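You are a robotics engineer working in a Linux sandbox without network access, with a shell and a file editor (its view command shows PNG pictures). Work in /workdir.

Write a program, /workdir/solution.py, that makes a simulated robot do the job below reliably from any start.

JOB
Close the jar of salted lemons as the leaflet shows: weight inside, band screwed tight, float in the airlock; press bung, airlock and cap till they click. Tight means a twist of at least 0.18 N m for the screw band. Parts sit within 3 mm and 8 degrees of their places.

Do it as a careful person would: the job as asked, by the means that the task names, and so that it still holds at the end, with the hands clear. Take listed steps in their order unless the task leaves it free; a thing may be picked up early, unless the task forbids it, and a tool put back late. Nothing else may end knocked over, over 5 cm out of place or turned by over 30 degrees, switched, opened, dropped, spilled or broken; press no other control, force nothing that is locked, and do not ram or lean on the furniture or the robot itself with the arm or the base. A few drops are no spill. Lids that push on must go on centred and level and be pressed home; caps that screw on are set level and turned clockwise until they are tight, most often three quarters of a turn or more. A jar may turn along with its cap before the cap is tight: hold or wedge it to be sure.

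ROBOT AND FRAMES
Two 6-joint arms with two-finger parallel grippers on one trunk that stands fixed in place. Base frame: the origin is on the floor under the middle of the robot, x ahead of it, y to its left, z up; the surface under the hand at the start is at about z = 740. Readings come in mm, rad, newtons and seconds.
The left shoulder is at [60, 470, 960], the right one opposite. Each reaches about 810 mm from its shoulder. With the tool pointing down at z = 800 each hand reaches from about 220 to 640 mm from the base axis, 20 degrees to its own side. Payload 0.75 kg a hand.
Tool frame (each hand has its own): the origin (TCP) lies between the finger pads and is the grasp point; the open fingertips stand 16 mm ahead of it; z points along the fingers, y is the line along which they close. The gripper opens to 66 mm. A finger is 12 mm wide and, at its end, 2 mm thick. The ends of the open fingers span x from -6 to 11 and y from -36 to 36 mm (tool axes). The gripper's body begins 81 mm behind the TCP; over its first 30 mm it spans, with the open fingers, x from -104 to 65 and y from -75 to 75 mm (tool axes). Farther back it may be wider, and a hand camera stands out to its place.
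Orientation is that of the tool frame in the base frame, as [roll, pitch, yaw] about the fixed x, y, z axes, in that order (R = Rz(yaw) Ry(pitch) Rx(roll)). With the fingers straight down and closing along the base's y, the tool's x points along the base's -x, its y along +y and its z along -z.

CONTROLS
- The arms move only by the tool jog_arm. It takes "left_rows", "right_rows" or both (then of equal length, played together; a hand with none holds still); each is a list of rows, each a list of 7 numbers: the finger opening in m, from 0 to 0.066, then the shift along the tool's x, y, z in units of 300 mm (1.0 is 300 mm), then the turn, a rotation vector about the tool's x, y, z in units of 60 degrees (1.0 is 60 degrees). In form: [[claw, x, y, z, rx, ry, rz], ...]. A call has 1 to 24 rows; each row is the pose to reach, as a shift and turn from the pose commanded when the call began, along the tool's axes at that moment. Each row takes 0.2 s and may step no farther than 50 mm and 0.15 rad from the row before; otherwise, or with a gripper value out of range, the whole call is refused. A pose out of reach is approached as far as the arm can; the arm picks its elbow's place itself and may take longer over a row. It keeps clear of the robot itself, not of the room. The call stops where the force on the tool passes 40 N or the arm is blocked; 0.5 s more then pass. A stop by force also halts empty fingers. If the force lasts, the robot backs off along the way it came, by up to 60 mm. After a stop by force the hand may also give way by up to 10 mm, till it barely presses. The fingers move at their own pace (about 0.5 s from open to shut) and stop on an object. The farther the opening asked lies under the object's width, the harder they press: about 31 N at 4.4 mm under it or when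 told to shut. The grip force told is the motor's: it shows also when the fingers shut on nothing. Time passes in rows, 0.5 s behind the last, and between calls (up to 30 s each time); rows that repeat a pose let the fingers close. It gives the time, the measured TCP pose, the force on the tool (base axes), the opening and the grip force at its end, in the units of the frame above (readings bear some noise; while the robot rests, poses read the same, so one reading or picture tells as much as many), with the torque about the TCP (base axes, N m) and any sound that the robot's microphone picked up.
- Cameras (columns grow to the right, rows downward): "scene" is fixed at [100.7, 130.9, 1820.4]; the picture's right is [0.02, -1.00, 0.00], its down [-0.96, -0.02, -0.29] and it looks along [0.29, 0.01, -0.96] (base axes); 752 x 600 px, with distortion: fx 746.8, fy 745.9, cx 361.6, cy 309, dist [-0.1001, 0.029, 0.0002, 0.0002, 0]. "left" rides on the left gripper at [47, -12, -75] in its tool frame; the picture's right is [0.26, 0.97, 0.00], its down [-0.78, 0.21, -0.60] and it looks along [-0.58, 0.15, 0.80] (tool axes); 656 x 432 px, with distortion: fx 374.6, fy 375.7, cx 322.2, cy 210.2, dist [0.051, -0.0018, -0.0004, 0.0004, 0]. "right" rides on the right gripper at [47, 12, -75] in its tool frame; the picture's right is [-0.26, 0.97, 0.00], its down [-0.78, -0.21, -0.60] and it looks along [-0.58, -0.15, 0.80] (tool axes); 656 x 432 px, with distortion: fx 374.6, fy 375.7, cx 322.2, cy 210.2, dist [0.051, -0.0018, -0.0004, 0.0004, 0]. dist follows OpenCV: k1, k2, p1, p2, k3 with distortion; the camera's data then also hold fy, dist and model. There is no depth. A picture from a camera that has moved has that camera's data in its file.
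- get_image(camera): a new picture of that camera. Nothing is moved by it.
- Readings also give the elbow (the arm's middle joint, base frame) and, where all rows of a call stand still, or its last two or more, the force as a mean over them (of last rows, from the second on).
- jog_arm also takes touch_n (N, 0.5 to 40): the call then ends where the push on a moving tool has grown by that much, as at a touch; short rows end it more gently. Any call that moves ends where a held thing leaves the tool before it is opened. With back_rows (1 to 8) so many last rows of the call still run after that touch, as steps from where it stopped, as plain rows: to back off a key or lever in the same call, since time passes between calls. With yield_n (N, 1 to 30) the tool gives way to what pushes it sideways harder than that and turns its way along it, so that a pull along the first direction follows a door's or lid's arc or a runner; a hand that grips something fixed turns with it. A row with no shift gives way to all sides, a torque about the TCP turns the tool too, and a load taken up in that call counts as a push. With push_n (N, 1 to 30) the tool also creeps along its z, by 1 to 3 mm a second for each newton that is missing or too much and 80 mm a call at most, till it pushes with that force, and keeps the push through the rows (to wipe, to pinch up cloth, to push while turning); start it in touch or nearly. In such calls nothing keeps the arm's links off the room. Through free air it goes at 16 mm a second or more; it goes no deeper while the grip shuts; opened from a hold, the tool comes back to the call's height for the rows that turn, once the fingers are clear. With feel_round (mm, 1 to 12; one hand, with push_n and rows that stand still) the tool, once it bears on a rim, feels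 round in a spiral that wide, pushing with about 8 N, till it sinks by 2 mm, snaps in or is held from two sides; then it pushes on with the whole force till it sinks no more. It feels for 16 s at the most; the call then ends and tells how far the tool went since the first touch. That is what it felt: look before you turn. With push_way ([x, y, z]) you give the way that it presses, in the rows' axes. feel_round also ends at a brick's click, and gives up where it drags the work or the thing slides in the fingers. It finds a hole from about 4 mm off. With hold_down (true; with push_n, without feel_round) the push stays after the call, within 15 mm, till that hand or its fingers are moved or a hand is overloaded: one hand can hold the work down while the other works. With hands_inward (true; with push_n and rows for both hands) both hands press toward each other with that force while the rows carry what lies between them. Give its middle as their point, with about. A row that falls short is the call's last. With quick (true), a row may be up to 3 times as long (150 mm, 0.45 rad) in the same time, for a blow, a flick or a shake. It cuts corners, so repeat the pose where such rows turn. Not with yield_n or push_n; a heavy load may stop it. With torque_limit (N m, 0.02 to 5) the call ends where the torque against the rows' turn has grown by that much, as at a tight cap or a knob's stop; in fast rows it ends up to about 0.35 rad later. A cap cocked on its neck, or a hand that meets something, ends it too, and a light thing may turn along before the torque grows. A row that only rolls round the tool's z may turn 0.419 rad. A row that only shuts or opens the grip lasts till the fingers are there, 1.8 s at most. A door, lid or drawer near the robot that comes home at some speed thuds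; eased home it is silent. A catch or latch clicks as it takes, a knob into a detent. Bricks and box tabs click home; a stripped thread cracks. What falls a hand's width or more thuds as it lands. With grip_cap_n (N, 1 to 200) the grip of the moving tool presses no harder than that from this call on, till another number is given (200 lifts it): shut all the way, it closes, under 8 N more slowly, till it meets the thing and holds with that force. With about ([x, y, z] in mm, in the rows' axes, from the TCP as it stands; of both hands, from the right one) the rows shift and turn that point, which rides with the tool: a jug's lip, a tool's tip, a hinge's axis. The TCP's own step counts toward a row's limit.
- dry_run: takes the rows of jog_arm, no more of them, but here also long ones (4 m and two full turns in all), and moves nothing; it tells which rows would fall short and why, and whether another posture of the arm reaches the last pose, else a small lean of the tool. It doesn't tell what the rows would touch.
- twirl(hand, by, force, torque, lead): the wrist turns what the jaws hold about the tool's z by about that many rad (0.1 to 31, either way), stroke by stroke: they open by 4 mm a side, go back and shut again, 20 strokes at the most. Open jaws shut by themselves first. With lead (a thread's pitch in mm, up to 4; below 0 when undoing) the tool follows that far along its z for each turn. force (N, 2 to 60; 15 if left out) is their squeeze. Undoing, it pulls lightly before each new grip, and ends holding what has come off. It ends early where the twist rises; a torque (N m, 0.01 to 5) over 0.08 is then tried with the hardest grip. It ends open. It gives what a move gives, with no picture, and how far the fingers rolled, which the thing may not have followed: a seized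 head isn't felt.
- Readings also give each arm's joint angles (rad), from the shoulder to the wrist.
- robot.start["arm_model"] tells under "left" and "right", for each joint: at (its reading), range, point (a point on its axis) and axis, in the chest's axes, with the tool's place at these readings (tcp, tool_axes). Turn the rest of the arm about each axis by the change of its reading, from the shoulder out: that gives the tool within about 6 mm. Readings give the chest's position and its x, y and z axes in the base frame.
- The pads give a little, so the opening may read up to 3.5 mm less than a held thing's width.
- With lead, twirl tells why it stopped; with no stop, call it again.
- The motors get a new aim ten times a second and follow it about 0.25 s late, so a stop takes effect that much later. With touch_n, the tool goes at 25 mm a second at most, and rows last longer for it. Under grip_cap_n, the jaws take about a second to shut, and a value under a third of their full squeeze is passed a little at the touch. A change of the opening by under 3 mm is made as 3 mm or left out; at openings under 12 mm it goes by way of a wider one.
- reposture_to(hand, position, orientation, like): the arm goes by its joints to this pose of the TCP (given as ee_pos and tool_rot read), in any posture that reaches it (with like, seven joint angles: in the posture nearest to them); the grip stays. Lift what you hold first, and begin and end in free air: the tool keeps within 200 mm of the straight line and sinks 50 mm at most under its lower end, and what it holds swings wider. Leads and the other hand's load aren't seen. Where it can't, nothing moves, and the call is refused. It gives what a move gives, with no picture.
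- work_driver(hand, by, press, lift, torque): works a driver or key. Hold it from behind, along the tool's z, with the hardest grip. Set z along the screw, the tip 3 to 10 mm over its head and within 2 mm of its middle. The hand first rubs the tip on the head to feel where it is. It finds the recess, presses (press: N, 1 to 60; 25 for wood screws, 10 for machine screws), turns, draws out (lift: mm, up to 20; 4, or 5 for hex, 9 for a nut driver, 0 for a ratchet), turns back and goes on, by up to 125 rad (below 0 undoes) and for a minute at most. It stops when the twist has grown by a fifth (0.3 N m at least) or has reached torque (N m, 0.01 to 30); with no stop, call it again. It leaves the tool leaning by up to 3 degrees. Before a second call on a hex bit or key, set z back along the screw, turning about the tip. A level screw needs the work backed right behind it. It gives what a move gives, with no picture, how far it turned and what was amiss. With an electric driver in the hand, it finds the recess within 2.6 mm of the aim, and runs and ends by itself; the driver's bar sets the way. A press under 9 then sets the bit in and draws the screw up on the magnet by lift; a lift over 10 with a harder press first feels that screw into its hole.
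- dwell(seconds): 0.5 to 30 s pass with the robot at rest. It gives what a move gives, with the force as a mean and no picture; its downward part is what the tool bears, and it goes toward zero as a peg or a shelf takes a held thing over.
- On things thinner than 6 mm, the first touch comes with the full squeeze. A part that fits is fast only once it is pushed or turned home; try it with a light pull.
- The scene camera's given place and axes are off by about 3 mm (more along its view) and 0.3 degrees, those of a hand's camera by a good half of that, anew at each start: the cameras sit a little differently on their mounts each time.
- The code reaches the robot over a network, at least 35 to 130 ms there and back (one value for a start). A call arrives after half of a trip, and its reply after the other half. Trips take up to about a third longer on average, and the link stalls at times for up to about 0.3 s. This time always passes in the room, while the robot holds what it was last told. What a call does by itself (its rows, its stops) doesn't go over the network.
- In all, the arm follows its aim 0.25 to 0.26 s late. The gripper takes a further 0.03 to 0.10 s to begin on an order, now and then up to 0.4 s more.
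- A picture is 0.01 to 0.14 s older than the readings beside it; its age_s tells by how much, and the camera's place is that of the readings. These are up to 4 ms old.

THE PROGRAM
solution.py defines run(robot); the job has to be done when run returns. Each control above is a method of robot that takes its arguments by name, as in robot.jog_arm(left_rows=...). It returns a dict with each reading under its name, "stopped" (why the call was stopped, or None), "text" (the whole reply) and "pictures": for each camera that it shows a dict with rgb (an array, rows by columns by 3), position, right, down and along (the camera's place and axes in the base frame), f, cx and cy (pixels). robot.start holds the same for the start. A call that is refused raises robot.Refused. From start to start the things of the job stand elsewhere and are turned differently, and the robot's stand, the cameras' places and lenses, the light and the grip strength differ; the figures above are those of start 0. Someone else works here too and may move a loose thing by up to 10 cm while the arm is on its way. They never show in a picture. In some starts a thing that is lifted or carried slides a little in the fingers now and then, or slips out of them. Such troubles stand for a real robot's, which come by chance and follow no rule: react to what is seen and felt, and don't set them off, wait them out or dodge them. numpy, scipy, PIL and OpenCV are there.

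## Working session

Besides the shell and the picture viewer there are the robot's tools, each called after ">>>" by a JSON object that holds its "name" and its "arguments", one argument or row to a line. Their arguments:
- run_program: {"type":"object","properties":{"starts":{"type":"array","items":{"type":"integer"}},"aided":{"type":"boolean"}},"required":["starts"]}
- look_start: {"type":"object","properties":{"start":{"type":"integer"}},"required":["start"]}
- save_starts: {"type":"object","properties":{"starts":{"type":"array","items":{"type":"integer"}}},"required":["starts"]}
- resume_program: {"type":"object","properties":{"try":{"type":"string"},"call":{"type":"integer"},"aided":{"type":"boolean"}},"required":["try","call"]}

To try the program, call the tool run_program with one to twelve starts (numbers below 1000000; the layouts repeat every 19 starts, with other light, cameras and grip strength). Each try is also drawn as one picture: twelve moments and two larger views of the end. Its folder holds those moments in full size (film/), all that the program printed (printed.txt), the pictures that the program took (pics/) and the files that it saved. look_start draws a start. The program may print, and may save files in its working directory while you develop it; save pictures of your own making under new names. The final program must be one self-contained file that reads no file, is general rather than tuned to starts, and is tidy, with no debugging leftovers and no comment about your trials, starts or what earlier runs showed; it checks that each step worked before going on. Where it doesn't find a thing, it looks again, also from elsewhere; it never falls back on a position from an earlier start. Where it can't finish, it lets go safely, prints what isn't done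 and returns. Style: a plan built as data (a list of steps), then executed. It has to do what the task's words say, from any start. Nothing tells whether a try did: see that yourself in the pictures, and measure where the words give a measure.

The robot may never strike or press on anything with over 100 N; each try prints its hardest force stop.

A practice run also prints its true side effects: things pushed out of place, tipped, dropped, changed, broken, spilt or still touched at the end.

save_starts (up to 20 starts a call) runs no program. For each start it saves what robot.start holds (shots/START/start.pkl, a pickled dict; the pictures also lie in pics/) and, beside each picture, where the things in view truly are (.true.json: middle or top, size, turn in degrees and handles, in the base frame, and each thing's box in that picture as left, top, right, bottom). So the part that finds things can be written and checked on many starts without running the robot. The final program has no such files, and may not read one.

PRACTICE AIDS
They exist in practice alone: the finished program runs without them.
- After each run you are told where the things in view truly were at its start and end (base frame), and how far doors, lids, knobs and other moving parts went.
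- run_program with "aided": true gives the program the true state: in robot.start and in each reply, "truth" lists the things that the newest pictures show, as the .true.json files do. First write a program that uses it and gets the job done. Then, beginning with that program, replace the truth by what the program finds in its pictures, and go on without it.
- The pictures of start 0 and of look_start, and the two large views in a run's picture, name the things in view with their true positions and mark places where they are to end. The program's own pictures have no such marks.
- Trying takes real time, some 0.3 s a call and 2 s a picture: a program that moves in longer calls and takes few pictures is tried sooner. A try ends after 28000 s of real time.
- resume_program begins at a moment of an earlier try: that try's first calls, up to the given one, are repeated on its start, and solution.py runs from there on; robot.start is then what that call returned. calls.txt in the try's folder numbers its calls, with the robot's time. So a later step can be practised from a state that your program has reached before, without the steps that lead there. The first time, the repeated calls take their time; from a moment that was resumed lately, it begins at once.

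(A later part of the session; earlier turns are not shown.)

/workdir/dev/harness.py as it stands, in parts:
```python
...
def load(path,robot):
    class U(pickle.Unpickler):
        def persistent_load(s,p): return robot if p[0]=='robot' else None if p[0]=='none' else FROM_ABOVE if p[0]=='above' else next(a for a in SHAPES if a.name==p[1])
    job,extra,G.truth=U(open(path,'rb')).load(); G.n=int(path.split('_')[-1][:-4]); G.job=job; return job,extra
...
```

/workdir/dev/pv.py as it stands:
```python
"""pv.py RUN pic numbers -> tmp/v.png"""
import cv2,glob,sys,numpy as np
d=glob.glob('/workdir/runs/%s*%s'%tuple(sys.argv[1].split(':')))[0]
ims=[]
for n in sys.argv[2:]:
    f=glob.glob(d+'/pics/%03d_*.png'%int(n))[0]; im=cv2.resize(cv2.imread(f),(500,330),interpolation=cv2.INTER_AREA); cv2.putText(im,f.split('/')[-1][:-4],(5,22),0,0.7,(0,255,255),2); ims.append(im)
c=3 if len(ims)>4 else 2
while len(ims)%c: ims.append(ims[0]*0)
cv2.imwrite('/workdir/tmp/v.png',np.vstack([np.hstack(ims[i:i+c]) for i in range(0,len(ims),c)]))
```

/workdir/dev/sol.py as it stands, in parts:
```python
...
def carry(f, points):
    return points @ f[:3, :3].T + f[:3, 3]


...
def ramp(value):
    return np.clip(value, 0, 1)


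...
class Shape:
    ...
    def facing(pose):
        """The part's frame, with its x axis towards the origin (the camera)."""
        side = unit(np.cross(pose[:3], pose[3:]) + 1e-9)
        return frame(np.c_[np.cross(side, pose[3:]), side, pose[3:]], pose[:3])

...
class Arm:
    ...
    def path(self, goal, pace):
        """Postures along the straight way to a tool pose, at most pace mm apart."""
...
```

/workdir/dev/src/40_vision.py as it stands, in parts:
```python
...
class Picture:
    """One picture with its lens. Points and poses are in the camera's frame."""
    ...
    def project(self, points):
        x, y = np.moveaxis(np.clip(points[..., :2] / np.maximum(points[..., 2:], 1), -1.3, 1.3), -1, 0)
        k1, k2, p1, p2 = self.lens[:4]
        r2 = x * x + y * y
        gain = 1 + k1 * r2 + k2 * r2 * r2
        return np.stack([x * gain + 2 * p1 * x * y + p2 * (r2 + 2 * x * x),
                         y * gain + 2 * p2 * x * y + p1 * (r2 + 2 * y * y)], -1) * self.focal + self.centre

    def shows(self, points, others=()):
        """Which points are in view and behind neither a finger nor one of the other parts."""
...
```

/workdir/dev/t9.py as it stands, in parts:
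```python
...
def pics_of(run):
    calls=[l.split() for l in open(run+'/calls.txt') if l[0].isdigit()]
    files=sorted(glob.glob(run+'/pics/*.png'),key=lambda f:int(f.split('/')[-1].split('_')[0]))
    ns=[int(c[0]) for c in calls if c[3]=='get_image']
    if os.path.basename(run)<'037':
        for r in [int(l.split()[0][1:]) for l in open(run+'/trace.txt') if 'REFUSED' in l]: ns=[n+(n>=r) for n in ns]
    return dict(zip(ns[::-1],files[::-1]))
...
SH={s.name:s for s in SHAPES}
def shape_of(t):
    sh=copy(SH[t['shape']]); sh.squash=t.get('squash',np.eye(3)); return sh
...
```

```bash
cd /workdir; cat dev/src/40_vision.py
```

```text
# ---------------------------------------------------------------- pictures

Sighting = namedtuple("Sighting", "pose covariance quality shown edges")  # in the camera's frame
FAINT = 0.2  # sightings of a lower quality count for nothing


def camera_frame(data):
    u, _, v = np.linalg.svd(np.c_[data["right"], data["down"], data["along"]])
    return frame(u @ v, data["position"])


def finger_solids(opening):
    """Each finger as two convex solids in the tool frame."""
    half, solids = opening / 2, []
    for side in (1, -1):
        blade = [(0, 0, 1, 16.5), (0, 0, -1, 60), (1, 0, 0.19, 11.6), (-1, 0, 0.34, 8.0),
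                 (0, side, 0.46, half + 9.9), (0, -side, -0.09, -half - 0.9)]
        root = [(0, 0, 1, -52), (0, 0, -1, 70), (1, 0, 0, 32), (-1, 0, 0, 30),
                (0, side, 0, half + 42), (0, -side, 0, -half - 4.5)]
        solids += [np.array(blade), np.array(root)]
    return solids


class Picture:
    """One picture with its lens. Points and poses are in the camera's frame."""

    def __init__(self, data, mount=None, opening=None):
        self.rgb, self.mount, self.opening = data["rgb"], mount, opening
        self.size = np.array(self.rgb.shape[1::-1])
        self.focal = np.array([data["f"], data.get("fy", data["f"])])
        self.centre = np.array([data["cx"], data["cy"]])
        self.lens = data.get("dist", np.zeros(5))
        self.log = cv2.GaussianBlur(np.log(self.rgb.astype(np.float32) + 25), (0, 0), 0.7)
        gx, gy = cv2.Sobel(self.log, -1, 1, 0) / 4, cv2.Sobel(self.log, -1, 0, 1) / 4
        steep = np.sqrt((gx * gx + gy * gy).sum(2))
        # Edge directions as doubled angles, so that dark-to-light and light-to-dark count alike.
        self.grain = np.dstack([(gx * gx - gy * gy).sum(2), 2 * (gx * gy).sum(2)])
        self.grain /= (steep * (steep + 0.12) + 1e-6)[..., None]
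        self.hsv = cv2.cvtColor(cv2.GaussianBlur(self.rgb.astype(np.float32), (0, 0), 0.8), cv2.COLOR_RGB2HSV)
        self.maps = {}
        # Every fourth pixel: 1 where the fingers leave the view free.
        grid = np.dstack(np.meshgrid(*(np.arange(0.0, n, 4) for n in self.size)))
        lens = np.array([[self.focal[0], 0, self.centre[0]], [0, self.focal[1], self.centre[1]], [0, 0, 1]])
        rays = cv2.undistortPoints(grid.reshape(-1, 1, 2), lens, np.array(self.lens, float))[:, 0]
        far = np.c_[rays, np.ones(len(rays))] * 1000
        self.uncovered = self.shows(far).reshape(grid.shape[:2]).astype(np.float32)

    def colour(self, name):
        """How much each pixel has this colour, from 0 to 1."""
        if name not in self.maps:
            hue, saturation, value = cv2.split(self.hsv)
            if name == "white":
                match = ramp(1.2 - saturation / 0.3) * ramp(value / np.median(value) * 3 - 1.8)
            elif name == "warm":
                match = ramp(1 - (self.log[..., 2] - self.log[..., 0]) / 0.35)
            else:
                middle, width, least, most = COLOURS[name]
                match = (ramp(2 - 1.5 * np.abs((hue - middle + 180) % 360 - 180) / width) * ramp(value / 12 - 1)
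                         * ramp((saturation - least) * 10 + 0.5) * ramp((most - saturation) * 10 + 0.5))
            if name == "table":
                match = np.maximum(match, ramp((self.rgb[..., 2] - 243.0) / 8))
            self.maps[name] = match.astype(np.float32)
        return self.maps[name]

    def project(self, points):
        x, y = np.moveaxis(np.clip(points[..., :2] / np.maximum(points[..., 2:], 1), -1.3, 1.3), -1, 0)
        k1, k2, p1, p2 = self.lens[:4]
        r2 = x * x + y * y
        gain = 1 + k1 * r2 + k2 * r2 * r2
        return np.stack([x * gain + 2 * p1 * x * y + p2 * (r2 + 2 * x * x),
                         y * gain + 2 * p2 * x * y + p1 * (r2 + 2 * y * y)], -1) * self.focal + self.centre

    def shows(self, points, others=()):
        """Which points are in view and behind neither a finger nor one of the other parts."""
        pixels = self.project(points)
        shown = (points[:, 2] > 20) & (pixels > 3).all(1) & (pixels < self.size - 4).all(1)
        if self.opening is not None:
            for solid in finger_solids(self.opening):
                shown &= passes(self.mount[:3, 3], points @ self.mount[:3, :3].T, solid)
        for shape, pose in others:
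            shown[shown] = ~shape.hides(pose, points[shown])
        return shown

    @staticmethod
    def sample(image, pixels, border=cv2.BORDER_REPLICATE):
        grid = np.array(pixels, np.float32, ndmin=3, order="C")
        return cv2.remap(image, grid, None, cv2.INTER_LINEAR, borderMode=border)

    def outline(self, shape, pose, others=()):
        """The visible edge points of a part, their pixels, normals and edge numbers, and their share of all."""
        points, tangents, edge = shape.edges(pose, 3.5 * np.linalg.norm(pose[:3]) / self.focal[0])
        shown = self.shows(points, others)
        points, pixels = points[shown], self.project(points[shown])
        along = unit(self.project(points + 0.2 * tangents[shown]) - pixels)
        return points, pixels, along[:, ::-1] * [1, -1], edge[shown], shown.sum() / max(len(shown), 1)

    def agreement(self, pixels, normals, reach):
        """How well the picture's edges follow an outline, for each shift of up to reach pixels."""
        cells = np.round(pixels).astype(int)
        low, high = cells.min(0), cells.max(0) + 1
        stencil = np.zeros((*(high - low)[::-1], 2), np.float32)
        doubled = np.c_[normals[:, 0] ** 2 - normals[:, 1] ** 2, 2 * normals[:, 0] * normals[:, 1]]
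        np.add.at(stencil, tuple((cells - low).T[::-1]), doubled)
        x, y = np.meshgrid(np.arange(low[0] - reach, high[0] + reach), np.arange(low[1] - reach, high[1] + reach))
        window = cv2.remap(self.grain, x.astype(np.float32), y.astype(np.float32), cv2.INTER_NEAREST)
        return cv2.matchTemplate(window, stencil, cv2.TM_CCORR) / len(pixels)

    def align(self, shape, guesses, reach, others=()):
        """Shifts each guess by up to reach mm across the view to its best fit; best first."""
        results = []
        for pose in guesses:
            _, pixels, normals, _, share = self.outline(shape, pose, others)
            if len(pixels) < 12:
                continue
            scale = self.focal[0] / pose[2]
            span = int(np.clip(reach * scale, 2, 70))
            score = cv2.GaussianBlur(self.agreement(pixels, normals, span), (0, 0), 1.0) * share ** 0.25
            row, column = np.unravel_index(score.argmax(), score.shape)
            results.append((score.max(), pose + np.r_[column - span, row - span, 0, 0, 0, 0] / scale))
        return [pose for _, pose in sorted(results, key=lambda result: -result[0])]

    def edge_peaks(self, pixels, normals, dark, reach):
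        """Offsets and strengths of the edges (or dark lines) that cross each normal."""
        offsets = np.arange(-reach - 2.5, reach + 2.6, 0.5)
        lines = pixels[:, None] + offsets[:, None] * normals[:, None]
        aside = normals[:, None, ::-1] * [1.5, -1.5]
        level = sum(self.sample(self.log, lines + k * aside) for k in (-1, 0, 1)) / 3
        edge = np.linalg.norm(level[:, 7:-3] - level[:, 3:-7], axis=2)
        trough = np.maximum((level[:, 10:] + level[:, :-10]) / 2 - level[:, 5:-5], 0).sum(2)
        strength = np.where(dark[:, None], trough, edge)
        before, here, after = strength[:, :-2], strength[:, 1:-1], strength[:, 2:]
        peak = (here >= before) & (here > after)
        between = 0.25 * (before - after) / np.minimum(before - 2 * here + after, -1e-6)
        return offsets[6:-6] + peak * between, peak * here / (here + 0.12)

    def fit(self, shape, guess, covariance, others=(), expected=None):
        """Fits a part's outline to the edges near a guess; None if too little of it shows.

        Colour counts for less where the part is expected, since it may lie in the hand's shadow.
        """
        pose, prior = guess, np.linalg.inv(covariance)
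        expected, least_tint = (guess, 0.0) if expected is None else (expected, 0.33)
        for reach, widths in ((5, (3, 2, 1.5)), (3, (1.5, 1, 1)), (2.5, (1, 0.7, 0.7))):
            points, pixels, normals, edge, share = self.outline(shape, pose, others)
            dark = edge < shape.lines
            if len(points) < 12:
                return None
            slope = np.stack([((self.project(points + 0.01 * e) - pixels) * normals).sum(1) * 100
                              for e in np.eye(3)], 1)
            j = np.c_[slope, np.cross(np.cross(points - pose[:3], slope), pose[3:])]
            offsets, strengths = self.edge_peaks(pixels, normals, dark, reach)
            step, each = np.zeros(6), np.arange(len(points))
            for width in widths:
                pull = strengths ** 2 / (1 + ((offsets - (j @ step)[:, None]) / width) ** 2) ** 2
                best = pull.argmax(1)
                weight = 2 * pull[each, best]
                information = j.T @ (j * weight[:, None]) + prior
                step = np.linalg.solve(information, j.T @ (weight * offsets[each, best]) + prior @ (expected - pose))
            pose = np.r_[pose[:3] + step[:3], unit(pose[3:] + step[3:])]
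        paint = carry(shape.facing(pose), shape.paint)
        paint = paint[self.shows(paint, others)]
        tint = self.sample(self.colour(shape.colour), self.project(paint)).mean() if len(paint) > 7 else 0.45
        grain = self.sample(self.grain, pixels + normals * (j @ step)[:, None])[0]
        match = grain[:, 0] * (normals[:, 0] ** 2 - normals[:, 1] ** 2) + grain[:, 1] * 2 * normals.prod(1)
        weights = 1 / (np.bincount(edge)[edge] + 6)
        match = np.average(np.where(dark, np.sqrt(pull.max(1)), match), weights=weights)
        pixel = np.linalg.norm(pose[:3]) / self.focal[0]
        blur = spread(0.25 * pixel, 0.4 * pixel / shape.size)
        blur[:3, :3] += np.outer(pose[:3], pose[:3]) * (0.3 * pixel / shape.size) ** 2
        quality = match * ramp(max(tint, min(3 * tint, least_tint)) / 0.6)
        return Sighting(pose, np.linalg.inv(information) + blur, quality, share, weights.sum())

    def track(self, shape, expected, covariance, others=()):
        """Measures a part close to where it is expected."""
        ray = unit(expected[:3])
        across = np.eye(3) - np.outer(ray, ray)
        reach = 3 * np.sqrt(np.linalg.eigvalsh(across @ covariance[:3, :3] @ across)[-1])
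        depth = np.sqrt(ray @ covariance[:3, :3] @ ray)
        steps = (0, -1.2, 1.2) if depth * shape.size * self.focal[0] > 2 * expected[2] ** 2 else (0,)
        guesses = [expected + np.r_[ray, 0, 0, 0] * depth * k for k in steps]
        square = np.eye(3) - np.outer(expected[3:], expected[3:])
        variances, directions = np.linalg.eigh(square @ covariance[3:, 3:] @ square)
        for variance, direction in zip(variances, directions.T):
            count = min(int(np.sqrt(max(variance, 0)) / 0.06), 4)
            guesses = [np.r_[guess[:3], unit(guess[3:] + 0.1 * k * direction)]
                       for guess in guesses for k in range(-count, count + 1)]
        fits = [self.fit(shape, guess, covariance, others, expected)
                for guess in [expected] + self.align(shape, guesses, reach, others)[:1 + (len(guesses) > 3)]]
        prior = np.linalg.inv(covariance)
        return max(filter(None, fits), default=None,
                   key=lambda fit: fit.quality - 0.01 * (fit.pose - expected) @ prior @ (fit.pose - expected))

    def recognise(self, shape, expectations, others=()):
        """The best sighting for some pairs of pose and covariance, favouring the earlier; None if it's faint."""
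        best, least = None, FAINT + (0 if shape.clear else 0.05)
        for pose, covariance in expectations:
            sighting = self.track(shape, pose, covariance, others)
            if sighting and sighting.quality > least:
                best, least = sighting, sighting.quality + 0.06
        return best

    def search(self, shape, camera, slack, tilts, others=()):
        """Sightings of a part anywhere on the table, best first; slack is the camera's doubt, in rad."""
        x, y = np.meshgrid(np.arange(150, 800, 2.5), np.arange(-600, 600, 2.5), indexing="ij")
        z = TABLE + shape.depth(tilts[0]) * (1.2 if tilts[0] == 0 else 1)
        to_camera = inverse(camera)
        points = carry(to_camera, np.dstack([x, y, z + 0 * x]))
        pixels = self.project(points)
        shown = self.sample(self.uncovered, pixels / 4, cv2.BORDER_CONSTANT) * (points[..., 2] > 20)
        tint, table = (self.sample(self.colour(name), pixels) * shown for name in (shape.colour, "table"))
        width = shape.radius / 2.5
        blobs = cv2.GaussianBlur(tint, (0, 0), 0.7 * width) - cv2.GaussianBlur(tint, (0, 0), 1.8 * width)
        blobs *= ramp(0.1 + 3 * cv2.GaussianBlur(table, (0, 0), 1.5 * width))
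        peaks = np.argwhere((blobs > 0.015) & (blobs == ndimage.maximum_filter(blobs, int(2 * width))))
        sightings = []
        for (i, k), tilt in product(sorted(peaks, key=lambda peak: -blobs[tuple(peak)])[:6], tilts):
            lying = np.sin(tilt) > 0.1
            poses = [carry_pose(to_camera, shape.resting(x[i, k], y[i, k], tilt, heading))
                     for heading in np.arange(24 if lying else 1) * np.pi / 12]
            if slack > 0.02 and not lying:
                poses = [poses[0] * np.repeat([1 + slack * n, 1], 3) for n in (-1, 0, 1)]
            for guess in self.align(shape, poses, 0.7 * shape.size + 4, others)[:4 if lying else 1]:
                covariance = spread(4, 0.12 if lying else slack + 0.01)
                covariance[:3, :3] += np.outer(guess[:3], guess[:3]) * slack ** 2
                sighting = self.fit(shape, guess, covariance, others)
                if sighting:
                    credit = self.on_table(shape, sighting.pose) * ramp(0.3 + sighting.shown)
                    if shape.clear and lying:
                        credit *= self.stem_first(shape, sighting.pose, others)
                    # Among several ways of resting, the usual one and those that explain more edges count for more.
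                    evidence = (sighting.edges / 3) ** 0.75 * (1 + 0.1 * (tilt == tilts[0])) if len(tilts) > 1 else 1
                    sightings.append(sighting._replace(quality=FAINT + (sighting.quality * credit - FAINT) * evidence))
        return sorted(sightings, key=lambda sighting: -sighting.quality)

    def stem_first(self, shape, pose, others):
        """Near 1 if the stem shows at the foot of a lying part, near 0.2 if it shows at the other end."""
        tints = []
        for low in (3, shape.height + 4):
            points = np.array([shape.point(pose, low + height) for height in range(9)])
            points = points[self.shows(points - 5 * unit(points), others)]
            tints.append(self.sample(self.colour(shape.colour), self.project(points)).mean() if len(points) else 0.3)
        return ramp(0.75 + 0.6 * (tints[0] - tints[1]))

    def on_table(self, shape, pose):
        """Near 1 if the table shows round a part, near 0 for a drawing on the leaflet."""
        a = np.linspace(0, 2 * np.pi, 32, endpoint=False)
        ring = pose[:3] + np.c_[np.cos(a), np.sin(a), 0 * a] * (shape.size + 3)
        ring = ring[self.shows(ring)]
        return ramp(0.2 + 2.5 * self.sample(self.colour("table"), self.project(ring)).mean()) if len(ring) else 0.0
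```

```bash
cd /workdir; R=runs/081_start1178; sed -n 384,426p $R/trace.txt | cut -c1-170; python - <<'E'
import glob,re
n=sorted(int(re.findall(r'(\d+)_',f.split('/')[-1])[0]) for f in glob.glob('/workdir/runs/081_start1178/pics/*.png'))
print([k for k in n if 420<k<540])
E
cd dev; python t_seek.py r081:1178 441 float 522 "[486,-132,756,0,0,1]" 2>&1 | cut -c1-220; rm -f trace.txt
```

```text
#438 !! DROP: float z75
#439 !! place the float: the float has slipped out
#441     move z131.4 off [0.7 0.4 2.5] F [ 0.1  0.6 -8. ]
#441 STEP place float
#441 SEEK float
#443   travel right [ 0.1 -0.5  2.1  0.   1.6 -0.1]
#446   travel right [ 0.4 -0.   1.8  0.1  1.5  0.5]
#448   travel right [0.9 0.3 1.3 0.1 1.6 1. ]
#450   travel right [ 0.8 -0.   1.8  0.   1.3  0. ]
#453   travel right [ 0.6  0.7  1.2  0.   1.3 -0. ]
#457   travel right [0.7 0.8 1.  0.  1.4 1.6]
#460   travel right [ 0.4  0.5  1.1  0.   1.7 -1.3]
#463   travel right [ 0.6  0.7  1.2  0.   1.3 -0. ]
#467   travel right [0.7 0.8 1.  0.  1.4 1.6]
#470   travel right [ 0.1 -0.5  2.1  0.   1.6 -0.1]
#471   travel left [ 0.4 -0.   1.8  0.1  1.5  0.4]
#473   travel left [0.9 0.3 1.3 0.1 1.6 0.9]
#475   travel left [ 0.8 -0.   1.8  0.   1.3 -0. ]
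#477   travel left [ 0.4  0.5  1.1  0.   1.6 -1.3]
#479   travel left [ 0.1 -0.5  2.1  0.   1.5 -0.1]
#481   travel right [ 0.6  0.7  1.2  0.   1.3 -0.1]
#485   travel right [0.7 0.8 1.  0.  1.4 1.6]
#489   travel right [ 0.2 -0.2  2.   0.   1.5  0.3]
#491   travel right [0.8 0.1 1.7 0.1 1.5 0.9]
#493   travel right [ 0.7 -0.3  2.1  0.   1.3 -0.1]
#496   travel right [ 0.6  0.7  1.2  0.   1.3 -0. ]
#500   travel right [0.7 0.8 1.  0.  1.4 1.6]
#503   travel right [ 0.1 -0.5  2.1  0.   1.6 -0.1]
#504   travel left [ 0.2 -0.2  2.   0.   1.5  0.2]
#506   travel left [0.8 0.1 1.7 0.1 1.5 0.8]
#508   travel left [ 0.7 -0.3  2.1  0.   1.2 -0.2]
#510   travel left [ 0.3  0.3  1.4  0.   1.5 -1.5]
#512   travel left [ 0.1 -0.5  2.1  0.   1.5 -0.1]
#514   travel right [ 0.6  0.7  1.2  0.   1.3 -0.1]
#518   travel right [0.7 0.8 1.  0.  1.4 1.6]
#521   travel right [ 0.1 -0.5  2.1  0.   1.6 -0.1]
#522   travel left [0.9 0.3 1.3 0.  1.6 0.1]
#523   travel left [0.9 0.2 1.4 0.  1.6 0.2]
#524   see band q0.71 sh0.74 d [-0.2 -0.4 -0.2] tilt [-0.2  0.  -0. ] rng 268
#524   see airlock cup q0.60 sh0.97 d [ 0.7 -0.3 -0.8] tilt [ 0.   0.3 -0. ] rng 229
#524   see jar q0.70 sh0.47 d [ 0.3 -0.1 -0.5] tilt [-0.  -0.1  0. ] rng 327
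#524   see float NONE
#524   see float NONE
[422, 428, 433, 435, 440, 443, 460, 469, 471, 481, 487, 490, 492, 494, 497, 501, 504, 507, 511, 516, 518, 520, 522, 526, 530, 534, 536, 538]
Traceback (most recent call last):
  File "/workdir/dev/t_seek.py", line 4, in <module>
    run=run_of(sys.argv[1]); n0=int(sys.argv[2]); sh=SH[sys.argv[3]]; P=pics_of(run)
  File "/workdir/dev/t9.py", line 19, in run_of
    a,b=a.split(':') if ':' in a else (a,'*'); return glob.glob('/workdir/runs/%s_start%s'%(a,b))[0]
                                                      ~~~~~~~~~~~~~~~~~~~~~~~~~~~~~~~~~~~~~~~~~~~^^^
IndexError: list index out of range
```

```bash
cd /workdir/dev; python t_seek.py 081:1178 441 float 522 "[486,-132,756,0,0,1]" 2>&1 | cut -c1-220; rm -f trace.txt; python pv.py 081:1178 433 443 469 471 487 490 492 494 497
```

```text
444 487_scene.png [('0.08/1.00', [659, 81, 756, 0, 0, 10]), ('0.08/1.00', [659, 83, 749, -10, 3, 0])]
    truth-track q0.04 fit q0.01 shown 1.00 edges 1.5 tint 0.01 table 1.00 stem 0.91 [ 493.2 -128.8  757.5    0.    -0.     1. ]
447 490_right.png []
449 492_right.png [('0.24/1.00', [492, -129, 756, 0, 0, 10]), ('0.23/1.00', [491, -128, 756, 0, 0, -10])]
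    truth-track q0.39 fit q0.26 shown 1.00 edges 1.8 tint 0.22 table 1.00 stem 1.00 [ 492.2 -128.6  755.4    0.1    0.     1. ]
451 494_right.png [('0.53/1.00', [490, -129, 756, 0, 0, -10]), ('0.49/1.00', [491, -129, 756, 0, 0, 10])]
    truth-track q0.59 fit q0.58 shown 1.00 edges 1.8 tint 0.55 table 1.00 stem 1.00 [ 490.3 -129.5  756.9   -0.    -0.     1. ]
454 497_right.png [('0.25/1.00', [493, -129, 756, 0, 0, 10]), ('0.19/1.00', [492, -129, 756, 0, 0, -10])]
    truth-track q0.37 fit q0.26 shown 1.00 edges 2.2 tint 0.23 table 1.00 stem 0.82 [ 492.3 -128.9  756.8    0.     0.     1. ]
458 501_right.png [('0.16/1.00', [492, -128, 756, 0, 0, 10]), ('0.14/1.00', [492, -128, 756, 0, 0, -10])]
    truth-track q0.37 fit q0.15 shown 1.00 edges 2.2 tint 0.14 table 1.00 stem 1.00 [ 492.1 -128.1  757.1    0.    -0.     1. ]
461 504_right.png [('0.55/1.00', [492, -129, 756, 0, 0, 10]), ('0.55/1.00', [492, -130, 756, 0, 0, -10])]
    truth-track q0.66 fit q0.66 shown 1.00 edges 1.8 tint 0.58 table 1.00 stem 0.87 [ 492.  -128.7  755.5    0.    -0.     1. ]
464 507_right.png [('0.27/1.00', [492, -129, 756, 0, 0, 10]), ('0.20/1.00', [492, -129, 756, 0, 0, -10])]
    truth-track q0.37 fit q0.28 shown 1.00 edges 2.2 tint 0.25 table 1.00 stem 0.85 [ 491.9 -129.   757.     0.     0.     1. ]
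468 511_right.png [('0.17/1.00', [492, -129, 756, 0, 0, 10]), ('0.15/1.00', [492, -128, 756, 0, 0, -10])]
    truth-track q0.37 fit q0.17 shown 1.00 edges 2.2 tint 0.15 table 1.00 stem 1.00 [ 492.1 -128.5  756.4    0.    -0.     1. ]
472 516_left.png []
474 518_left.png [('0.15/1.00', [778, 79, 749, -10, 0, 0]), ('0.12/1.00', [775, 82, 749, -10, 2, 0])]
476 520_left.png [('0.31/1.00', [494, -130, 749, 5, -8, 0]), ('0.30/1.00', [496, -133, 749, -5, 8, 0])]
    truth-track q0.35 fit q0.31 shown 1.00 edges 1.8 tint 0.29 table 1.00 stem 1.00 [ 493.6 -129.9  755.4    0.    -0.1    1. ]
478 522_left.png [('0.45/1.00', [492, -132, 749, 0, -10, 0]), ('0.45/1.00', [493, -127, 756, 0, 0, -10])]
    truth-track q0.52 fit q0.52 shown 1.00 edges 1.7 tint 0.49 table 1.00 stem 1.00 [ 492.8 -132.3  753.4    0.    -0.1    1. ]
482 526_right.png [('0.35/1.00', [492, -129, 756, 0, 0, 10]), ('0.26/1.00', [492, -129, 756, 0, 0, -10])]
    truth-track q0.43 fit q0.44 shown 1.00 edges 2.2 tint 0.38 table 1.00 stem 0.70 [ 494.8 -126.9  748.2    0.1    0.1    1. ]
486 530_right.png [('0.15/1.00', [492, -129, 756, 0, 0, 10]), ('0.14/1.00', [492, -128, 756, 0, 0, -10])]
    truth-track q0.37 fit q0.14 shown 1.00 edges 2.2 tint 0.13 table 1.00 stem 1.00 [ 491.9 -128.5  756.4    0.    -0.     1. ]
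490 534_right.png []
492 536_right.png [('0.35/1.00', [490, -129, 756, 0, 0, -10]), ('0.32/1.00', [491, -128, 756, 0, 0, 10])]
    truth-track q0.38 fit q0.38 shown 1.00 edges 1.9 tint 0.33 table 1.00 stem 1.00 [ 492.7 -128.1  753.7    0.     0.     1. ]
494 538_right.png [('0.59/1.00', [490, -130, 756, 0, 0, -10]), ('0.58/1.00', [491, -129, 756, 0, 0, 10])]
    truth-track q0.69 fit q0.69 shown 1.00 edges 1.8 tint 0.69 table 1.00 stem 1.00 [ 491.7 -128.9  755.     0.     0.     1. ]
497 542_right.png [('0.28/1.00', [492, -129, 756, 0, 0, 10]), ('0.21/1.00', [492, -129, 756, 0, 0, -10])]
    truth-track q0.37 fit q0.29 shown 1.00 edges 2.2 tint 0.26 table 1.00 stem 0.77 [ 491.7 -129.2  756.8    0.     0.     1. ]
501 546_right.png [('0.15/1.00', [492, -129, 756, 0, 0, 10]), ('0.14/1.00', [492, -128, 756, 0, 0, -10])]
    truth-track q0.37 fit q0.15 shown 1.00 edges 2.2 tint 0.13 table 1.00 stem 1.00 [ 491.8 -128.5  756.7    0.    -0.     1. ]
505 550_left.png []
507 552_left.png [('0.15/1.00', [788, 37, 749, -10, 2, 0]), ('0.15/1.00', [789, 37, 749, -10, 2, 0])]
509 554_left.png [('0.14/1.00', [817, -37, 749, -9, 4, 0]), ('0.13/1.00', [817, -37, 749, -9, 4, 0])]
    truth-track q-0.00 fit q0.00 shown 0.54 edges 1.3 tint 0.00 table 1.00 stem 0.75 [ 488.1 -131.7  758.2    0.    -0.     1. ]
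511 556_left.png [('0.47/1.00', [493, -132, 749, 0, -10, 0]), ('0.45/1.00', [493, -132, 749, 0, -10, 0])]
    truth-track q0.54 fit q0.54 shown 1.00 edges 1.7 tint 0.51 table 1.00 stem 1.00 [ 493.7 -132.7  753.5   -0.    -0.     1. ]
515 560_right.png [('0.34/1.00', [492, -129, 756, 0, 0, 10]), ('0.25/1.00', [492, -129, 756, 0, 0, -10])]
    truth-track q0.42 fit q0.43 shown 1.00 edges 2.2 tint 0.37 table 1.00 stem 0.69 [ 495.  -126.6  747.8    0.1    0.1    1. ]
519 564_right.png [('0.15/1.00', [492, -129, 756, 0, 0, 10]), ('0.14/1.00', [492, -128, 756, 0, 0, -10])]
    truth-track q0.37 fit q0.15 shown 1.00 edges 2.2 tint 0.13 table 1.00 stem 1.00 [ 491.9 -128.7  756.4    0.    -0.     1. ]
```

View /workdir/tmp/v.png

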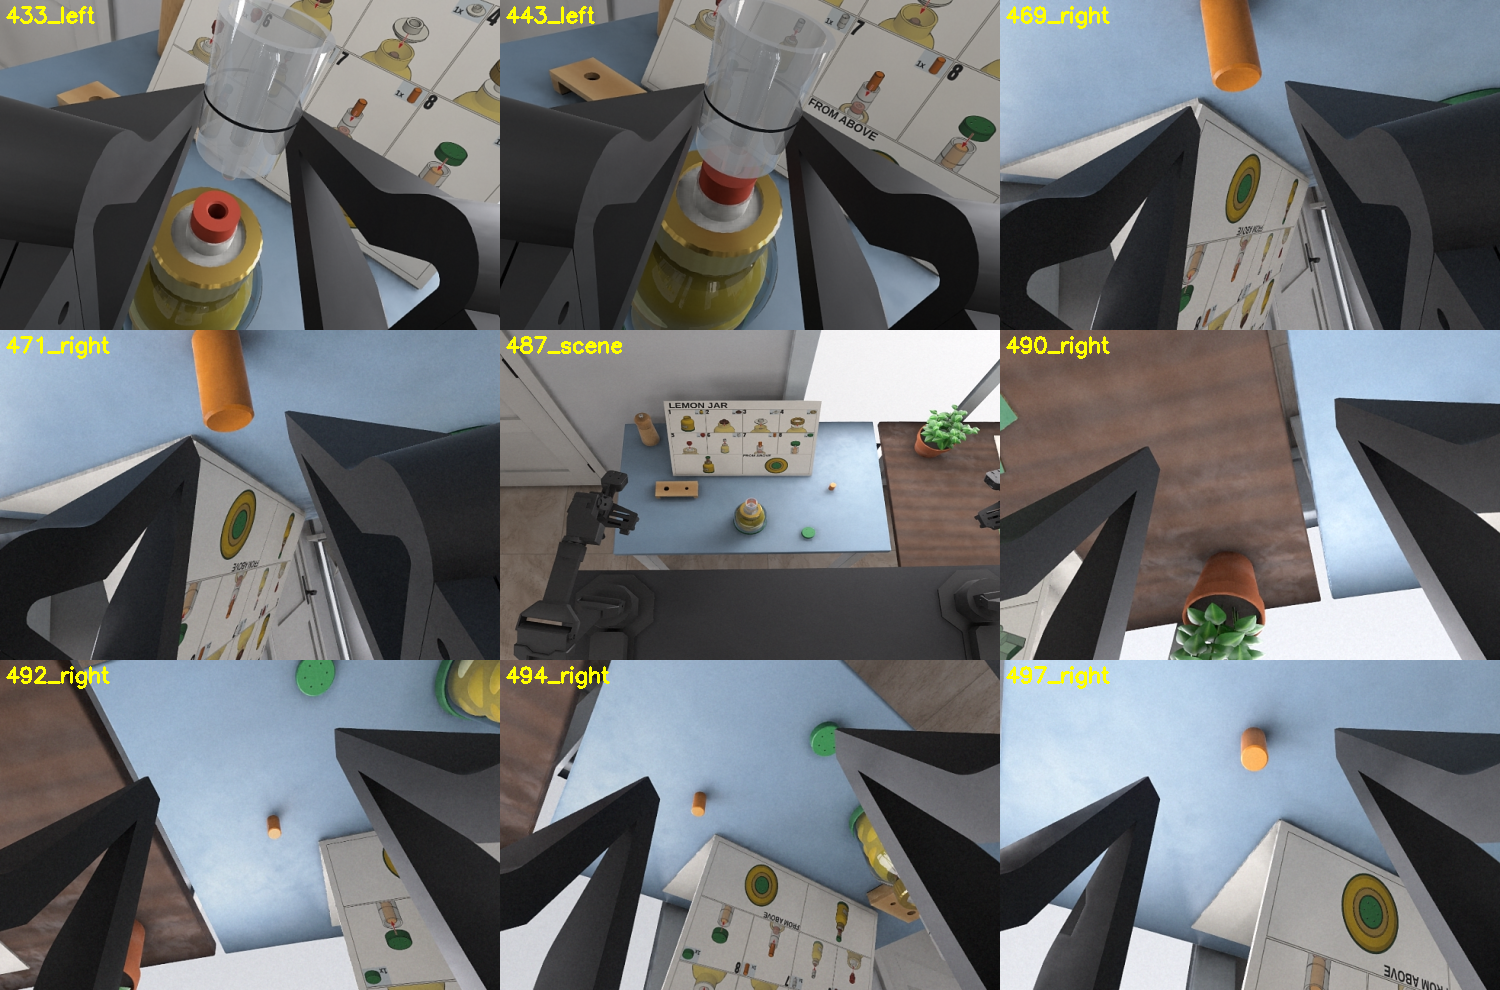

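```bash
cd /workdir/dev; cat > t25.py <<'E'
import cv2,glob,json,numpy as np
def hsv(f): 
    rgb=cv2.imread(f)[...,::-1].astype(np.float32); return cv2.cvtColor(cv2.GaussianBlur(rgb,(0,0),0.8),cv2.COLOR_RGB2HSV)
for n,(x,y) in {'497_right':(333,118),'492_right':(359,218),'487_scene':(500,284),'501_right':None or (0,0)}.items():
    if not x: continue
    h=hsv('/workdir/runs/081_start1178/pics/%s.png'%n)
    print(n,[np.round(h[y+d,x],2).tolist() for d in (-12,-6,-2,0,2,6)])
f=glob.glob('/workdir/shots/*/pics/*scene*.true.json')
print(len(f)); print(json.dumps(json.load(open(f[0])))[:900])
E
python t25.py; sed -n 1,30p t_stock.py
```

```text
497_right [[22.299999237060547, 0.5400000214576721, 146.80999755859375], [29.270000457763672, 0.7200000286102295, 217.0500030517578], [33.0, 0.5899999737739563, 253.80999755859375], [32.58000183105469, 0.6000000238418579, 253.64999389648438], [32.400001525878906, 0.6000000238418579, 249.9499969482422], [32.709999084472656, 0.6000000238418579, 253.2100067138672]]
492_right [[24.459999084472656, 0.6100000143051147, 101.19000244140625], [24.670000076293945, 0.6299999952316284, 123.66000366210938], [24.979999542236328, 0.6700000166893005, 126.68000030517578], [25.59000015258789, 0.6899999976158142, 140.0500030517578], [28.25, 0.5699999928474426, 189.0], [34.22999954223633, 0.36000001430511475, 234.1300048828125]]
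487_scene [[207.6999969482422, 0.17000000178813934, 234.0500030517578], [39.0099983215332, 0.20999999344348907, 245.25], [36.72999954223633, 0.4000000059604645, 253.6300048828125], [34.43000030517578, 0.41999998688697815, 244.49000549316406], [26.709999084472656, 0.5699999928474426, 159.39999389648438], [14.569999694824219, 0.25, 121.25]]
19
{"time_s": 0.0, "things": [{"name": "lemon jar", "centre": [368.0, 1.0, 807.0], "size": [94.0, 94.0, 135.0], "yaw": 124.0, "tilt": 0, "foot_top_z": [740.0, 875.0], "box": [350, 300, 399, 359]}, {"name": "brown weight", "centre": [421.0, 395.0, 751.0], "size": [40.0, 40.0, 23.0], "yaw": 25.0, "tilt": 0, "foot_top_z": [740.0, 763.0], "box": [168, 287, 182, 295]}, {"name": "white jar lid", "centre": [484.0, 59.0, 750.0], "size": [51.0, 51.0, 20.0], "yaw": 43.0, "tilt": 0, "foot_top_z": [740.0, 760.0], "box": [336, 265, 362, 289]}, {"name": "orange float", "centre": [344.0, 103.0, 756.0], "size": [18.0, 18.0, 33.0], "yaw": -117.0, "tilt": 0, "foot_top_z": [740.0, 773.0], "box": [316, 336, 326, 349]}, {"name": "screw band", "centre": [600.0, -219.0, 749.0], "size": [59.0, 59.0, 18.0], "yaw": 96.0, "tilt": 0, "foot_top_z": [740.0, 758.0], "box": [479, 217, 504, 247]}, {"name": "red bung", "cen
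from dv import *
def views_of(s):
    st,L,th=survey(s); job=Job(type('R',(),dict(start=st))); W=job.world; V=[]
    for e in L:
        c=e['cam']; d=e['r']['pictures'][c]
        V.append(View(c,None,Picture(d)) if c=='scene' else View(c,read_joints(e['last'],c),Picture(d,W.mount(c),e['last'][c+'_gripper_width'])))
    return job,V,th
if __name__=='__main__':
  for s in eval(sys.argv[1]):
    job,V,th=views_of(s); t0=time.time(); job.take_stock(V); W=job.world; o=[]
    for sh in SHAPES:
        if sh not in W.placed: o.append(sh.name[-4:]+' MISSING'); continue
        e=(W.pose(sh)[:3]-th[NAMES[sh]]['centre'])[:2]; o.append('%s (%.0f,%.0f)'%(sh.name[-4:],*e))
    print(s,' '.join(o),len(job.room.blocks),'%.1fs'%(time.time()-t0),flush=True)
    job.robot=None
    for a in job.arms.values(): a.robot=None; a.reply=None
    import harness; harness.Pk(open('/workdir/tmp/job%d.pkl'%s,'wb')).dump((job,{},th))
```

```bash
cd /workdir/dev; cat t9.py | head -40; cat harness.py | head -120; ls ../runs | wc -l; ls ../runs | tail -100 | head -3; df -h /workdir | tail -1
```

```text
"""big overlay of tracks: run n..."""
from dv import *
import re,glob,json
from PIL import Image
def pics_of(run):
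    calls=[l.split() for l in open(run+'/calls.txt') if l[0].isdigit()]
    files=sorted(glob.glob(run+'/pics/*.png'),key=lambda f:int(f.split('/')[-1].split('_')[0]))
    ns=[int(c[0]) for c in calls if c[3]=='get_image']
    if os.path.basename(run)<'037':
        for r in [int(l.split()[0][1:]) for l in open(run+'/trace.txt') if 'REFUSED' in l]: ns=[n+(n>=r) for n in ns]
    return dict(zip(ns[::-1],files[::-1]))
def pic_of(f,t=dict(mount=None,opening=None)):
    d={k:np.array(v) if isinstance(v,list) else v for k,v in json.load(open(f[:-4]+'.json')).items()}; d['rgb']=np.array(Image.open(f))
    return Picture(d,t['mount'],t['opening'])
SH={s.name:s for s in SHAPES}
def shape_of(t):
    sh=copy(SH[t['shape']]); sh.squash=t.get('squash',np.eye(3)); return sh
def run_of(a):
    a,b=a.split(':') if ':' in a else (a,'*'); return glob.glob('/workdir/runs/%s_start%s'%(a,b))[0]
if __name__=='__main__':
  out=[]; S=440
  for arg in sys.argv[1:]:
    if arg[0]=='r': run=run_of(arg[1:]); P=pics_of(run); T=pickle.load(open(run+'/tracks.pkl','rb')); continue
    if arg[0]=='p':
        im=np.array(Image.open(P[int(arg[1:])])); out.append(cv2.resize(im,(S,int(S*im.shape[0]/im.shape[1])),interpolation=cv2.INTER_AREA)); continue
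    for t in T:
      if arg in (str(t['n']),'%d%s'%(t['n'],t['shape'][-3:])):
        pic=pic_of(P[t['n']],t); sh=shape_of(t); oth=[(SH[a],b) for a,b in t['others']]
        r=pic.track(sh,t['exp'],t['cov'],oth) if not t['r'] or os.environ.get('RE') else Sighting(*(t["r"]+(3,))[:5]); pose=r.pose if r else t['exp']
        u=pic.project(pose[:3]); rr=(sh.size*1.15+4)*pic.focal[0]/pose[2]; k=S/2/rr
        im=cv2.warpAffine(pic.rgb,np.array([[k,0,S/2-k*u[0]],[0,k,S/2-k*u[1]]]),(S,S),flags=cv2.INTER_CUBIC)
        for ps,c in ((t['exp'],(0,255,0)),(pose,(255,0,255))):
          for p in pic.outline(sh,ps,oth)[1]: cv2.circle(im,tuple(np.round(((p-u)*k+S/2)*16).astype(int)),14,c,-1,cv2.LINE_AA,4)
        cv2.putText(im,'#%d %s %s'%(t['n'],sh.name,r and '%.2f'%r.quality),(2,16),0,.6,(255,255,0),2); out.append(im)
  sheet(out,min(len(out),3 if len(out) in(3,5,6,9) else 4),'/workdir/tmp/v.png')
"""dev only: traces a Job, saves its state for resuming, draws overlays"""
import sys, os, pickle, time, glob, traceback, builtins; sys.path.insert(0,'/workdir/dev')
import sol; from sol import *
np.set_printoptions(precision=1,suppress=True,linewidth=200)
NAMES={'jar':'lemon jar','weight':'brown weight','lid':'white jar lid','float':'orange float','band':'screw band','bung':'red bung','airlock cup':'airlock cup','cap':'green airlock cap'}
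class G: n=0; truth={}; job=None; tiles=[]; tracks=[]; log=[]; f=None; brief=[]
def log(*a):
    if G.f is None: G.f=open('trace.txt','w')
    print('#%d'%G.n,*a,file=G.f,flush=True)
def both(*a): log('!!',*a); print('#%d'%G.n,*a)
class Proxy:
    def __init__(s,r): s.r=r; s.start=r.start; s.Refused=r.Refused; s.note(r.start)
    def note(s,r):
        for t in r.get('truth') or []:
            old=G.truth.get(t['name']); G.truth[t['name']]=t
            held=G.job and G.job.load and NAMES[G.job.load.shape.name]
            if old and 'centre' in t and t['name']!=held:
                d=np.subtract(t['centre'],old['centre'])
                if np.abs(d).max()>3: log('TRUE-MOVE',t['name'],old['centre'],'->',t['centre'])
    def __getattr__(s,k):
        f=getattr(s.r,k)
        def g(**kw):
            G.n+=1
            try: r=f(**kw)
            except s.r.Refused as e: G.n-=1; log(k,'REFUSED',e); raise
            s.note(r); G.last=r
            extra=[l for l in r.get('text','').split('\n') if l and not l.startswith(('time_s','left_','right_','chest','truth','left joints','right joints','stopped in','stops so far')) and (k!='get_image' or 'heard' in l)]
            if r.get('stopped') or extra: log('EVENT',k,(r.get('stopped') or '').replace('; the commanded pose is now the measured one',''),[e[:160] for e in extra])
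            return r
        return g
def wrap_(cls,name,after=None,before=None):
    f=getattr(cls,name)
    def g(*a,**k):
        if before: before(*a,**k)
        r=f(*a,**k)
        if after: after(r,*a,**k)
        return r
    setattr(cls,name,staticmethod(g) if isinstance(cls.__dict__.get(name),staticmethod) else g)
def on_rec(r,pic,shape,exps,others=()):
    if not G.job or len(G.job.room.blocks)<2: return
    exp,cov=exps[0]
    G.tracks.append(dict(n=G.n,shape=shape.name,exp=exp,cov=cov,exps=exps,squash=shape.squash,others=[(a.name,b) for a,b in others],mount=pic.mount,opening=pic.opening,r=r and tuple(r)))
    R=pic.mount[:3,:3] if pic.mount is not None else np.eye(3)
    if r: log('  see %s q%.2f sh%.2f d'%(shape.name,r.quality,r.shown),R@(r.pose-exp)[:3],'tilt',np.degrees(R@(r.pose-exp)[3:]),'rng %d'%np.linalg.norm(r.pose[:3]))
    else: log('  see %s NONE'%shape.name)
wrap_(Picture,'recognise',on_rec)
wrap_(Arm,'move',lambda r,arm,goal,*a,**k: log('    move z%.1f off'%(carry(goal,FINGERTIP)[2]-TABLE),r,'F',np.array(arm.reply[arm.hand+'_ft_force'])))
wrap_(Arm,"lower",lambda r,arm,goal: log("    lower short %.1f"%r))
wrap_(Arm,'press',lambda r,arm,goal,f,pt: log('    press %d dz %.1f'%(f,(arm.tool-goal)[2,3]),'F',np.array(arm.reply[arm.hand+'_ft_force'])))
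wrap_(Arm,'grip',lambda r,arm,w,**k: w<1 and log('  grip width %.1f'%arm.width))
wrap_(Workplace,'travel',lambda r,job,arm,q: log('  travel %s'%arm.hand,q))
wrap_(Arm,'read',lambda r,arm,rep: G.log.append(dict(n=G.n,hand=arm.hand,aim=getattr(arm,'aim',None),q=arm.q,F=rep[arm.hand+'_ft_force'],M=rep[arm.hand+'_torque'],w=arm.width,stopped=rep.get('stopped'),held=G.job and G.job.load and G.job.load[0].name)))
def show(st): return st and '%s c%.1f w%d lean %d head %d open %d q%s'%(st.hand,st.cost,st.grip.width,round(np.degrees(st.lean)),round(np.degrees(st.heading)),st.opening,st.q)
def cmp_truth(job):
    log('  est-truth',*['%s%s'%(sh.name[-4:],p[:3]-G.truth[NAMES[sh.name]]['centre']) for sh,p in job.world.parts() if NAMES[sh.name] in G.truth])
INIT=Job.__init__
wrap_(Job,'__init__',lambda r,job,robot: setattr(G,'job',job))
wrap_(Workplace,'survey',lambda r,job: (cmp_truth(job),log('SURVEY',len(job.room.blocks),'blocks; missing',[s.name for s in SHAPES if s not in job.world.placed])))
wrap_(Workplace,'seek',lambda r,job,sh: log('FOUND',sh.name,job.world.pose(sh),G.truth.get(NAMES[sh.name],{}).get('centre')),lambda job,sh: log('SEEK',sh.name))
wrap_(Hands,'take_hold',None,lambda job,sh,st,*a,**k: log(' take',sh.name,show(st)))
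wrap_(Hands,'set_down',lambda r,job,*a: log('SET-DOWN done'),lambda job,*a: log('SET-DOWN',job.load.shape.name))
wrap_(Job,'insert',None,lambda job,sh,st: log(' put',sh.name,show(st)))
wrap_(Job,'twist',lambda r,job,arm,p: log(' twist %.2f total %.2f M %.2f fr %.2f'%(r[0],job.turned+r[0],r[1],job.friction),G.truth.get('lemon jar',{}).get('yaw'),G.truth.get('lemon jar',{}).get('centre')))
def on_seat(r,job,sh,pose,lo,hi):
    log('%s %s height %.1f aside %.1f tilt %.1f'%('SEAT' if r else 'ASTRAY',sh.name,sh.point(pose,0)[2]-TABLE,np.linalg.norm((pose-job.world.pose(JAR))[:2]),np.degrees(np.arccos(np.clip(pose[5],-1,1)))),G.truth.get(NAMES[sh.name],{}).get('centre'))
wrap_(Job,'seated',on_seat)
for act in ('place','press','screw'):
    wrap_(Job,act,lambda r,job,sh: cmp_truth(job),lambda job,sh,act=act: (save(job),log('STEP',act,sh.name)))
sol.print=both
class Pk(pickle.Pickler):
    def persistent_id(s,o):
        if isinstance(o,Shape): return ('shape',o.name)
        if isinstance(o,Proxy): return ('robot',)
        if isinstance(o,Picture): return ('none',)
        if o is FROM_ABOVE: return ('above',)
def save(job,**extra):
    Pk(open('state_%d.pkl'%G.n,'wb')).dump((job,extra,G.truth))
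def load(path,robot):
    class U(pickle.Unpickler):
        def persistent_load(s,p): return robot if p[0]=='robot' else None if p[0]=='none' else FROM_ABOVE if p[0]=='above' else next(a for a in SHAPES if a.name==p[1])
    job,extra,G.truth=U(open(path,'rb')).load(); G.n=int(path.split('_')[-1][:-4]); G.job=job; return job,extra
def finish():
    pickle.dump(G.tracks,open('tracks.pkl','wb')); pickle.dump(G.log,open('log.pkl','wb'))
def traced(robot,state=None):
    robot=Proxy(robot)
    try:
        if state:
            job,_=load(state,robot); robot.start=pickle.load(open('/workdir/shots/0/start.pkl','rb'))
            Job.survey=lambda s: None; Job.__init__=lambda s,r: None; Job.__new__=lambda c,*a: job
            fresh=object.__new__(Job); INIT(fresh,robot)
            for k,v in fresh.__dict__.items(): job.__dict__.setdefault(k,v)
            for h,a in job.arms.items():
                for k,v in fresh.arms[h].__dict__.items(): a.__dict__.setdefault(k,v)
        sol.run(robot)
    except Exception: both(traceback.format_exc()[-700:])
    finally: finish(); log('END cpu %.0f'%time.process_time())
246
067_start1084
068_start1100
068_start1101
/dev/vda        252G   11G   71G  14% /
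```

```bash
cd /workdir/dev; cat > t25.py <<'E'
from t9 import *
out=[]
for run in sorted(glob.glob('/workdir/runs/0[67-8]*')):
    if os.path.basename(run)<'068' or not os.path.exists(run+'/tracks.pkl'): continue
    try: P=pics_of(run); T=pickle.load(open(run+'/tracks.pkl','rb'))
    except Exception as e: print(run,e); continue
    seen=set()
    for t in T:
        if not t['r'] or t['shape'] in ('airlock cup',) or t['n'] not in P: continue
        sh=shape_of(t); pose=t['r'][0]
        key=(t['shape'],t['n'])
        if key in seen or sum(k[0]==t['shape'] for k in seen)>=3: continue
        seen.add(key)
        f=P[t['n']]; rgb=np.array(Image.open(f)).astype(np.float32)
        d=json.load(open(f[:-4]+'.json'))
        pic=Picture.__new__(Picture); pic.mount,pic.opening=t['mount'],t['opening']; pic.size=np.array(rgb.shape[1::-1]); pic.focal=np.array([d['f'],d['fy']]); pic.centre=np.array([d['cx'],d['cy']]); pic.lens=d['dist']
        paint=carry(sh.facing(pose),sh.paint); paint=paint[pic.shows(paint,[(SH[a],b) for a,b in t['others']])]
        if len(paint)<20: continue
        px=np.round(pic.project(paint)).astype(int)
        b=cv2.GaussianBlur(rgb,(0,0),0.8)[px[:,1],px[:,0]]
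        out.append((os.path.basename(run),t['n'],t['shape'],cv2.cvtColor(b[None],cv2.COLOR_RGB2HSV)[0],np.median(rgb.max(2))))
pickle.dump(out,open('/workdir/tmp/paint.pkl','wb')); print(len(out))
E
time python t25.py; cat > t26.py <<'E'
from t9 import *
O=pickle.load(open('/workdir/tmp/paint.pkl','rb'))
def tint(h,c):
    hue,s,v=h.T; m,w,lo,hi=c
    return (ramp(2-1.5*np.abs((hue-m+180)%360-180)/w)*ramp(v/12-1)*ramp((s-lo)*10+.5)*ramp((hi-s)*10+.5)).mean()
np.set_printoptions(precision=2)
for name in ('float','bung','cap','weight','band','jar'):
    R=[o for o in O if o[2]==name]; t=np.array([tint(o[3],COLOURS[SH[name].colour]) for o in R])
    H=np.array([np.median(np.c_[(o[3][:,0]+180)%360-180,o[3][:,1:]],0) for o in R])
    print(name,len(R),'tint pct',np.percentile(t,[0,2,5,10,25,50]),'hue',np.percentile(H[:,0],[0,2,50,98,100]),'sat',np.percentile(H[:,1],[0,2,10,50,98,100]))
    for i in np.argsort(t)[:4]: print('    ',R[i][:2],'%.2f'%t[i],H[i])
E
python t26.py
```

```text
1706
float 248 tint pct [0.16 0.24 0.46 0.55 0.69 0.88] hue [21.11 23.09 26.61 30.23 35.77] sat [0.51 0.57 0.64 0.71 0.8  0.81]
     ('078_start1149', 371) 0.16 [ 21.11   0.51 150.81]
     ('078_start1140', 367) 0.16 [26.66  0.56 87.5 ]
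     ('078_start1149', 365) 0.19 [ 23.35   0.54 159.73]
     ('080_start1172', 369) 0.22 [ 27.85   0.56 134.76]
bung 252 tint pct [0.47 0.92 0.94 0.97 0.99 1.  ] hue [2.95 4.47 7.42 9.26 9.37] sat [0.47 0.6  0.64 0.7  0.75 0.79]
     ('081_start1174', 311) 0.47 [  4.24   0.47 194.06]
     ('071_start1112', 328) 0.87 [ 5.05  0.63 77.15]
     ('080_start1169', 299) 0.88 [  6.72   0.65 101.6 ]
     ('078_start1147', 320) 0.89 [ 4.22  0.65 41.31]
cap 237 tint pct [0.08 0.12 0.16 0.24 0.83 0.98] hue [-146.16   40.34  137.7   159.2   166.57] sat [0.   0.   0.13 0.43 0.54 0.56]
     ('081_start1182', 883) 0.08 [149.46   0.05 246.01]
     ('081_start1182', 885) 0.09 [151.32   0.07 248.08]
     ('078_start1142', 431) 0.09 [162.82   0.22 177.18]
     ('078_start1144', 389) 0.10 [ 68.55   0.   254.87]
weight 258 tint pct [0.17 0.31 0.43 0.53 0.72 0.82] hue [-25.57   6.3   17.5   22.02  22.94] sat [0.07 0.17 0.24 0.38 0.61 0.64]
     ('076_start1116', 34) 0.17 [15.98  0.17 35.43]
     ('079_start1154', 35) 0.18 [13.87  0.13 49.3 ]
     ('080_start1173', 34) 0.19 [-25.57   0.07  64.85]
     ('079_start1158', 34) 0.23 [22.19  0.14 55.77]
band 258 tint pct [0.45 0.68 0.76 0.87 1.   1.  ] hue [37.46 38.46 43.04 48.09 53.68] sat [0.38 0.5  0.53 0.59 0.67 0.68]
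     ('069_start1109', 124) 0.45 [ 48.07   0.38 167.32]
     ('069_start1109', 116) 0.56 [ 53.68   0.45 191.67]
     ('069_start1109', 118) 0.56 [ 53.56   0.45 175.01]
     ('081_start1174', 162) 0.68 [ 44.15   0.52 170.84]
jar 195 tint pct [0.09 0.57 0.67 0.72 0.78 0.85] hue [36.88 42.06 47.61 58.06 59.97] sat [0.3  0.43 0.49 0.59 0.69 0.73]
     ('079_start1150', 39) 0.09 [ 36.88   0.64 150.32]
     ('079_start1150', 41) 0.11 [ 36.92   0.64 148.8 ]
     ('079_start1161', 68) 0.23 [53.36  0.3  86.3 ]
     ('080_start1167', 66) 0.50 [ 42.07   0.44 155.63]
real	1m1.745s
user	0m46.709s
sys	0m1.686s
```

```bash
cd /workdir/dev; python t9.py r081:1182 883 r078:1142 431 r078:1144 389 r078:1149 371 r078:1140 367 r079:1150 39jar r080:1173 34 r076:1116 34
```

```text
(no output)
```

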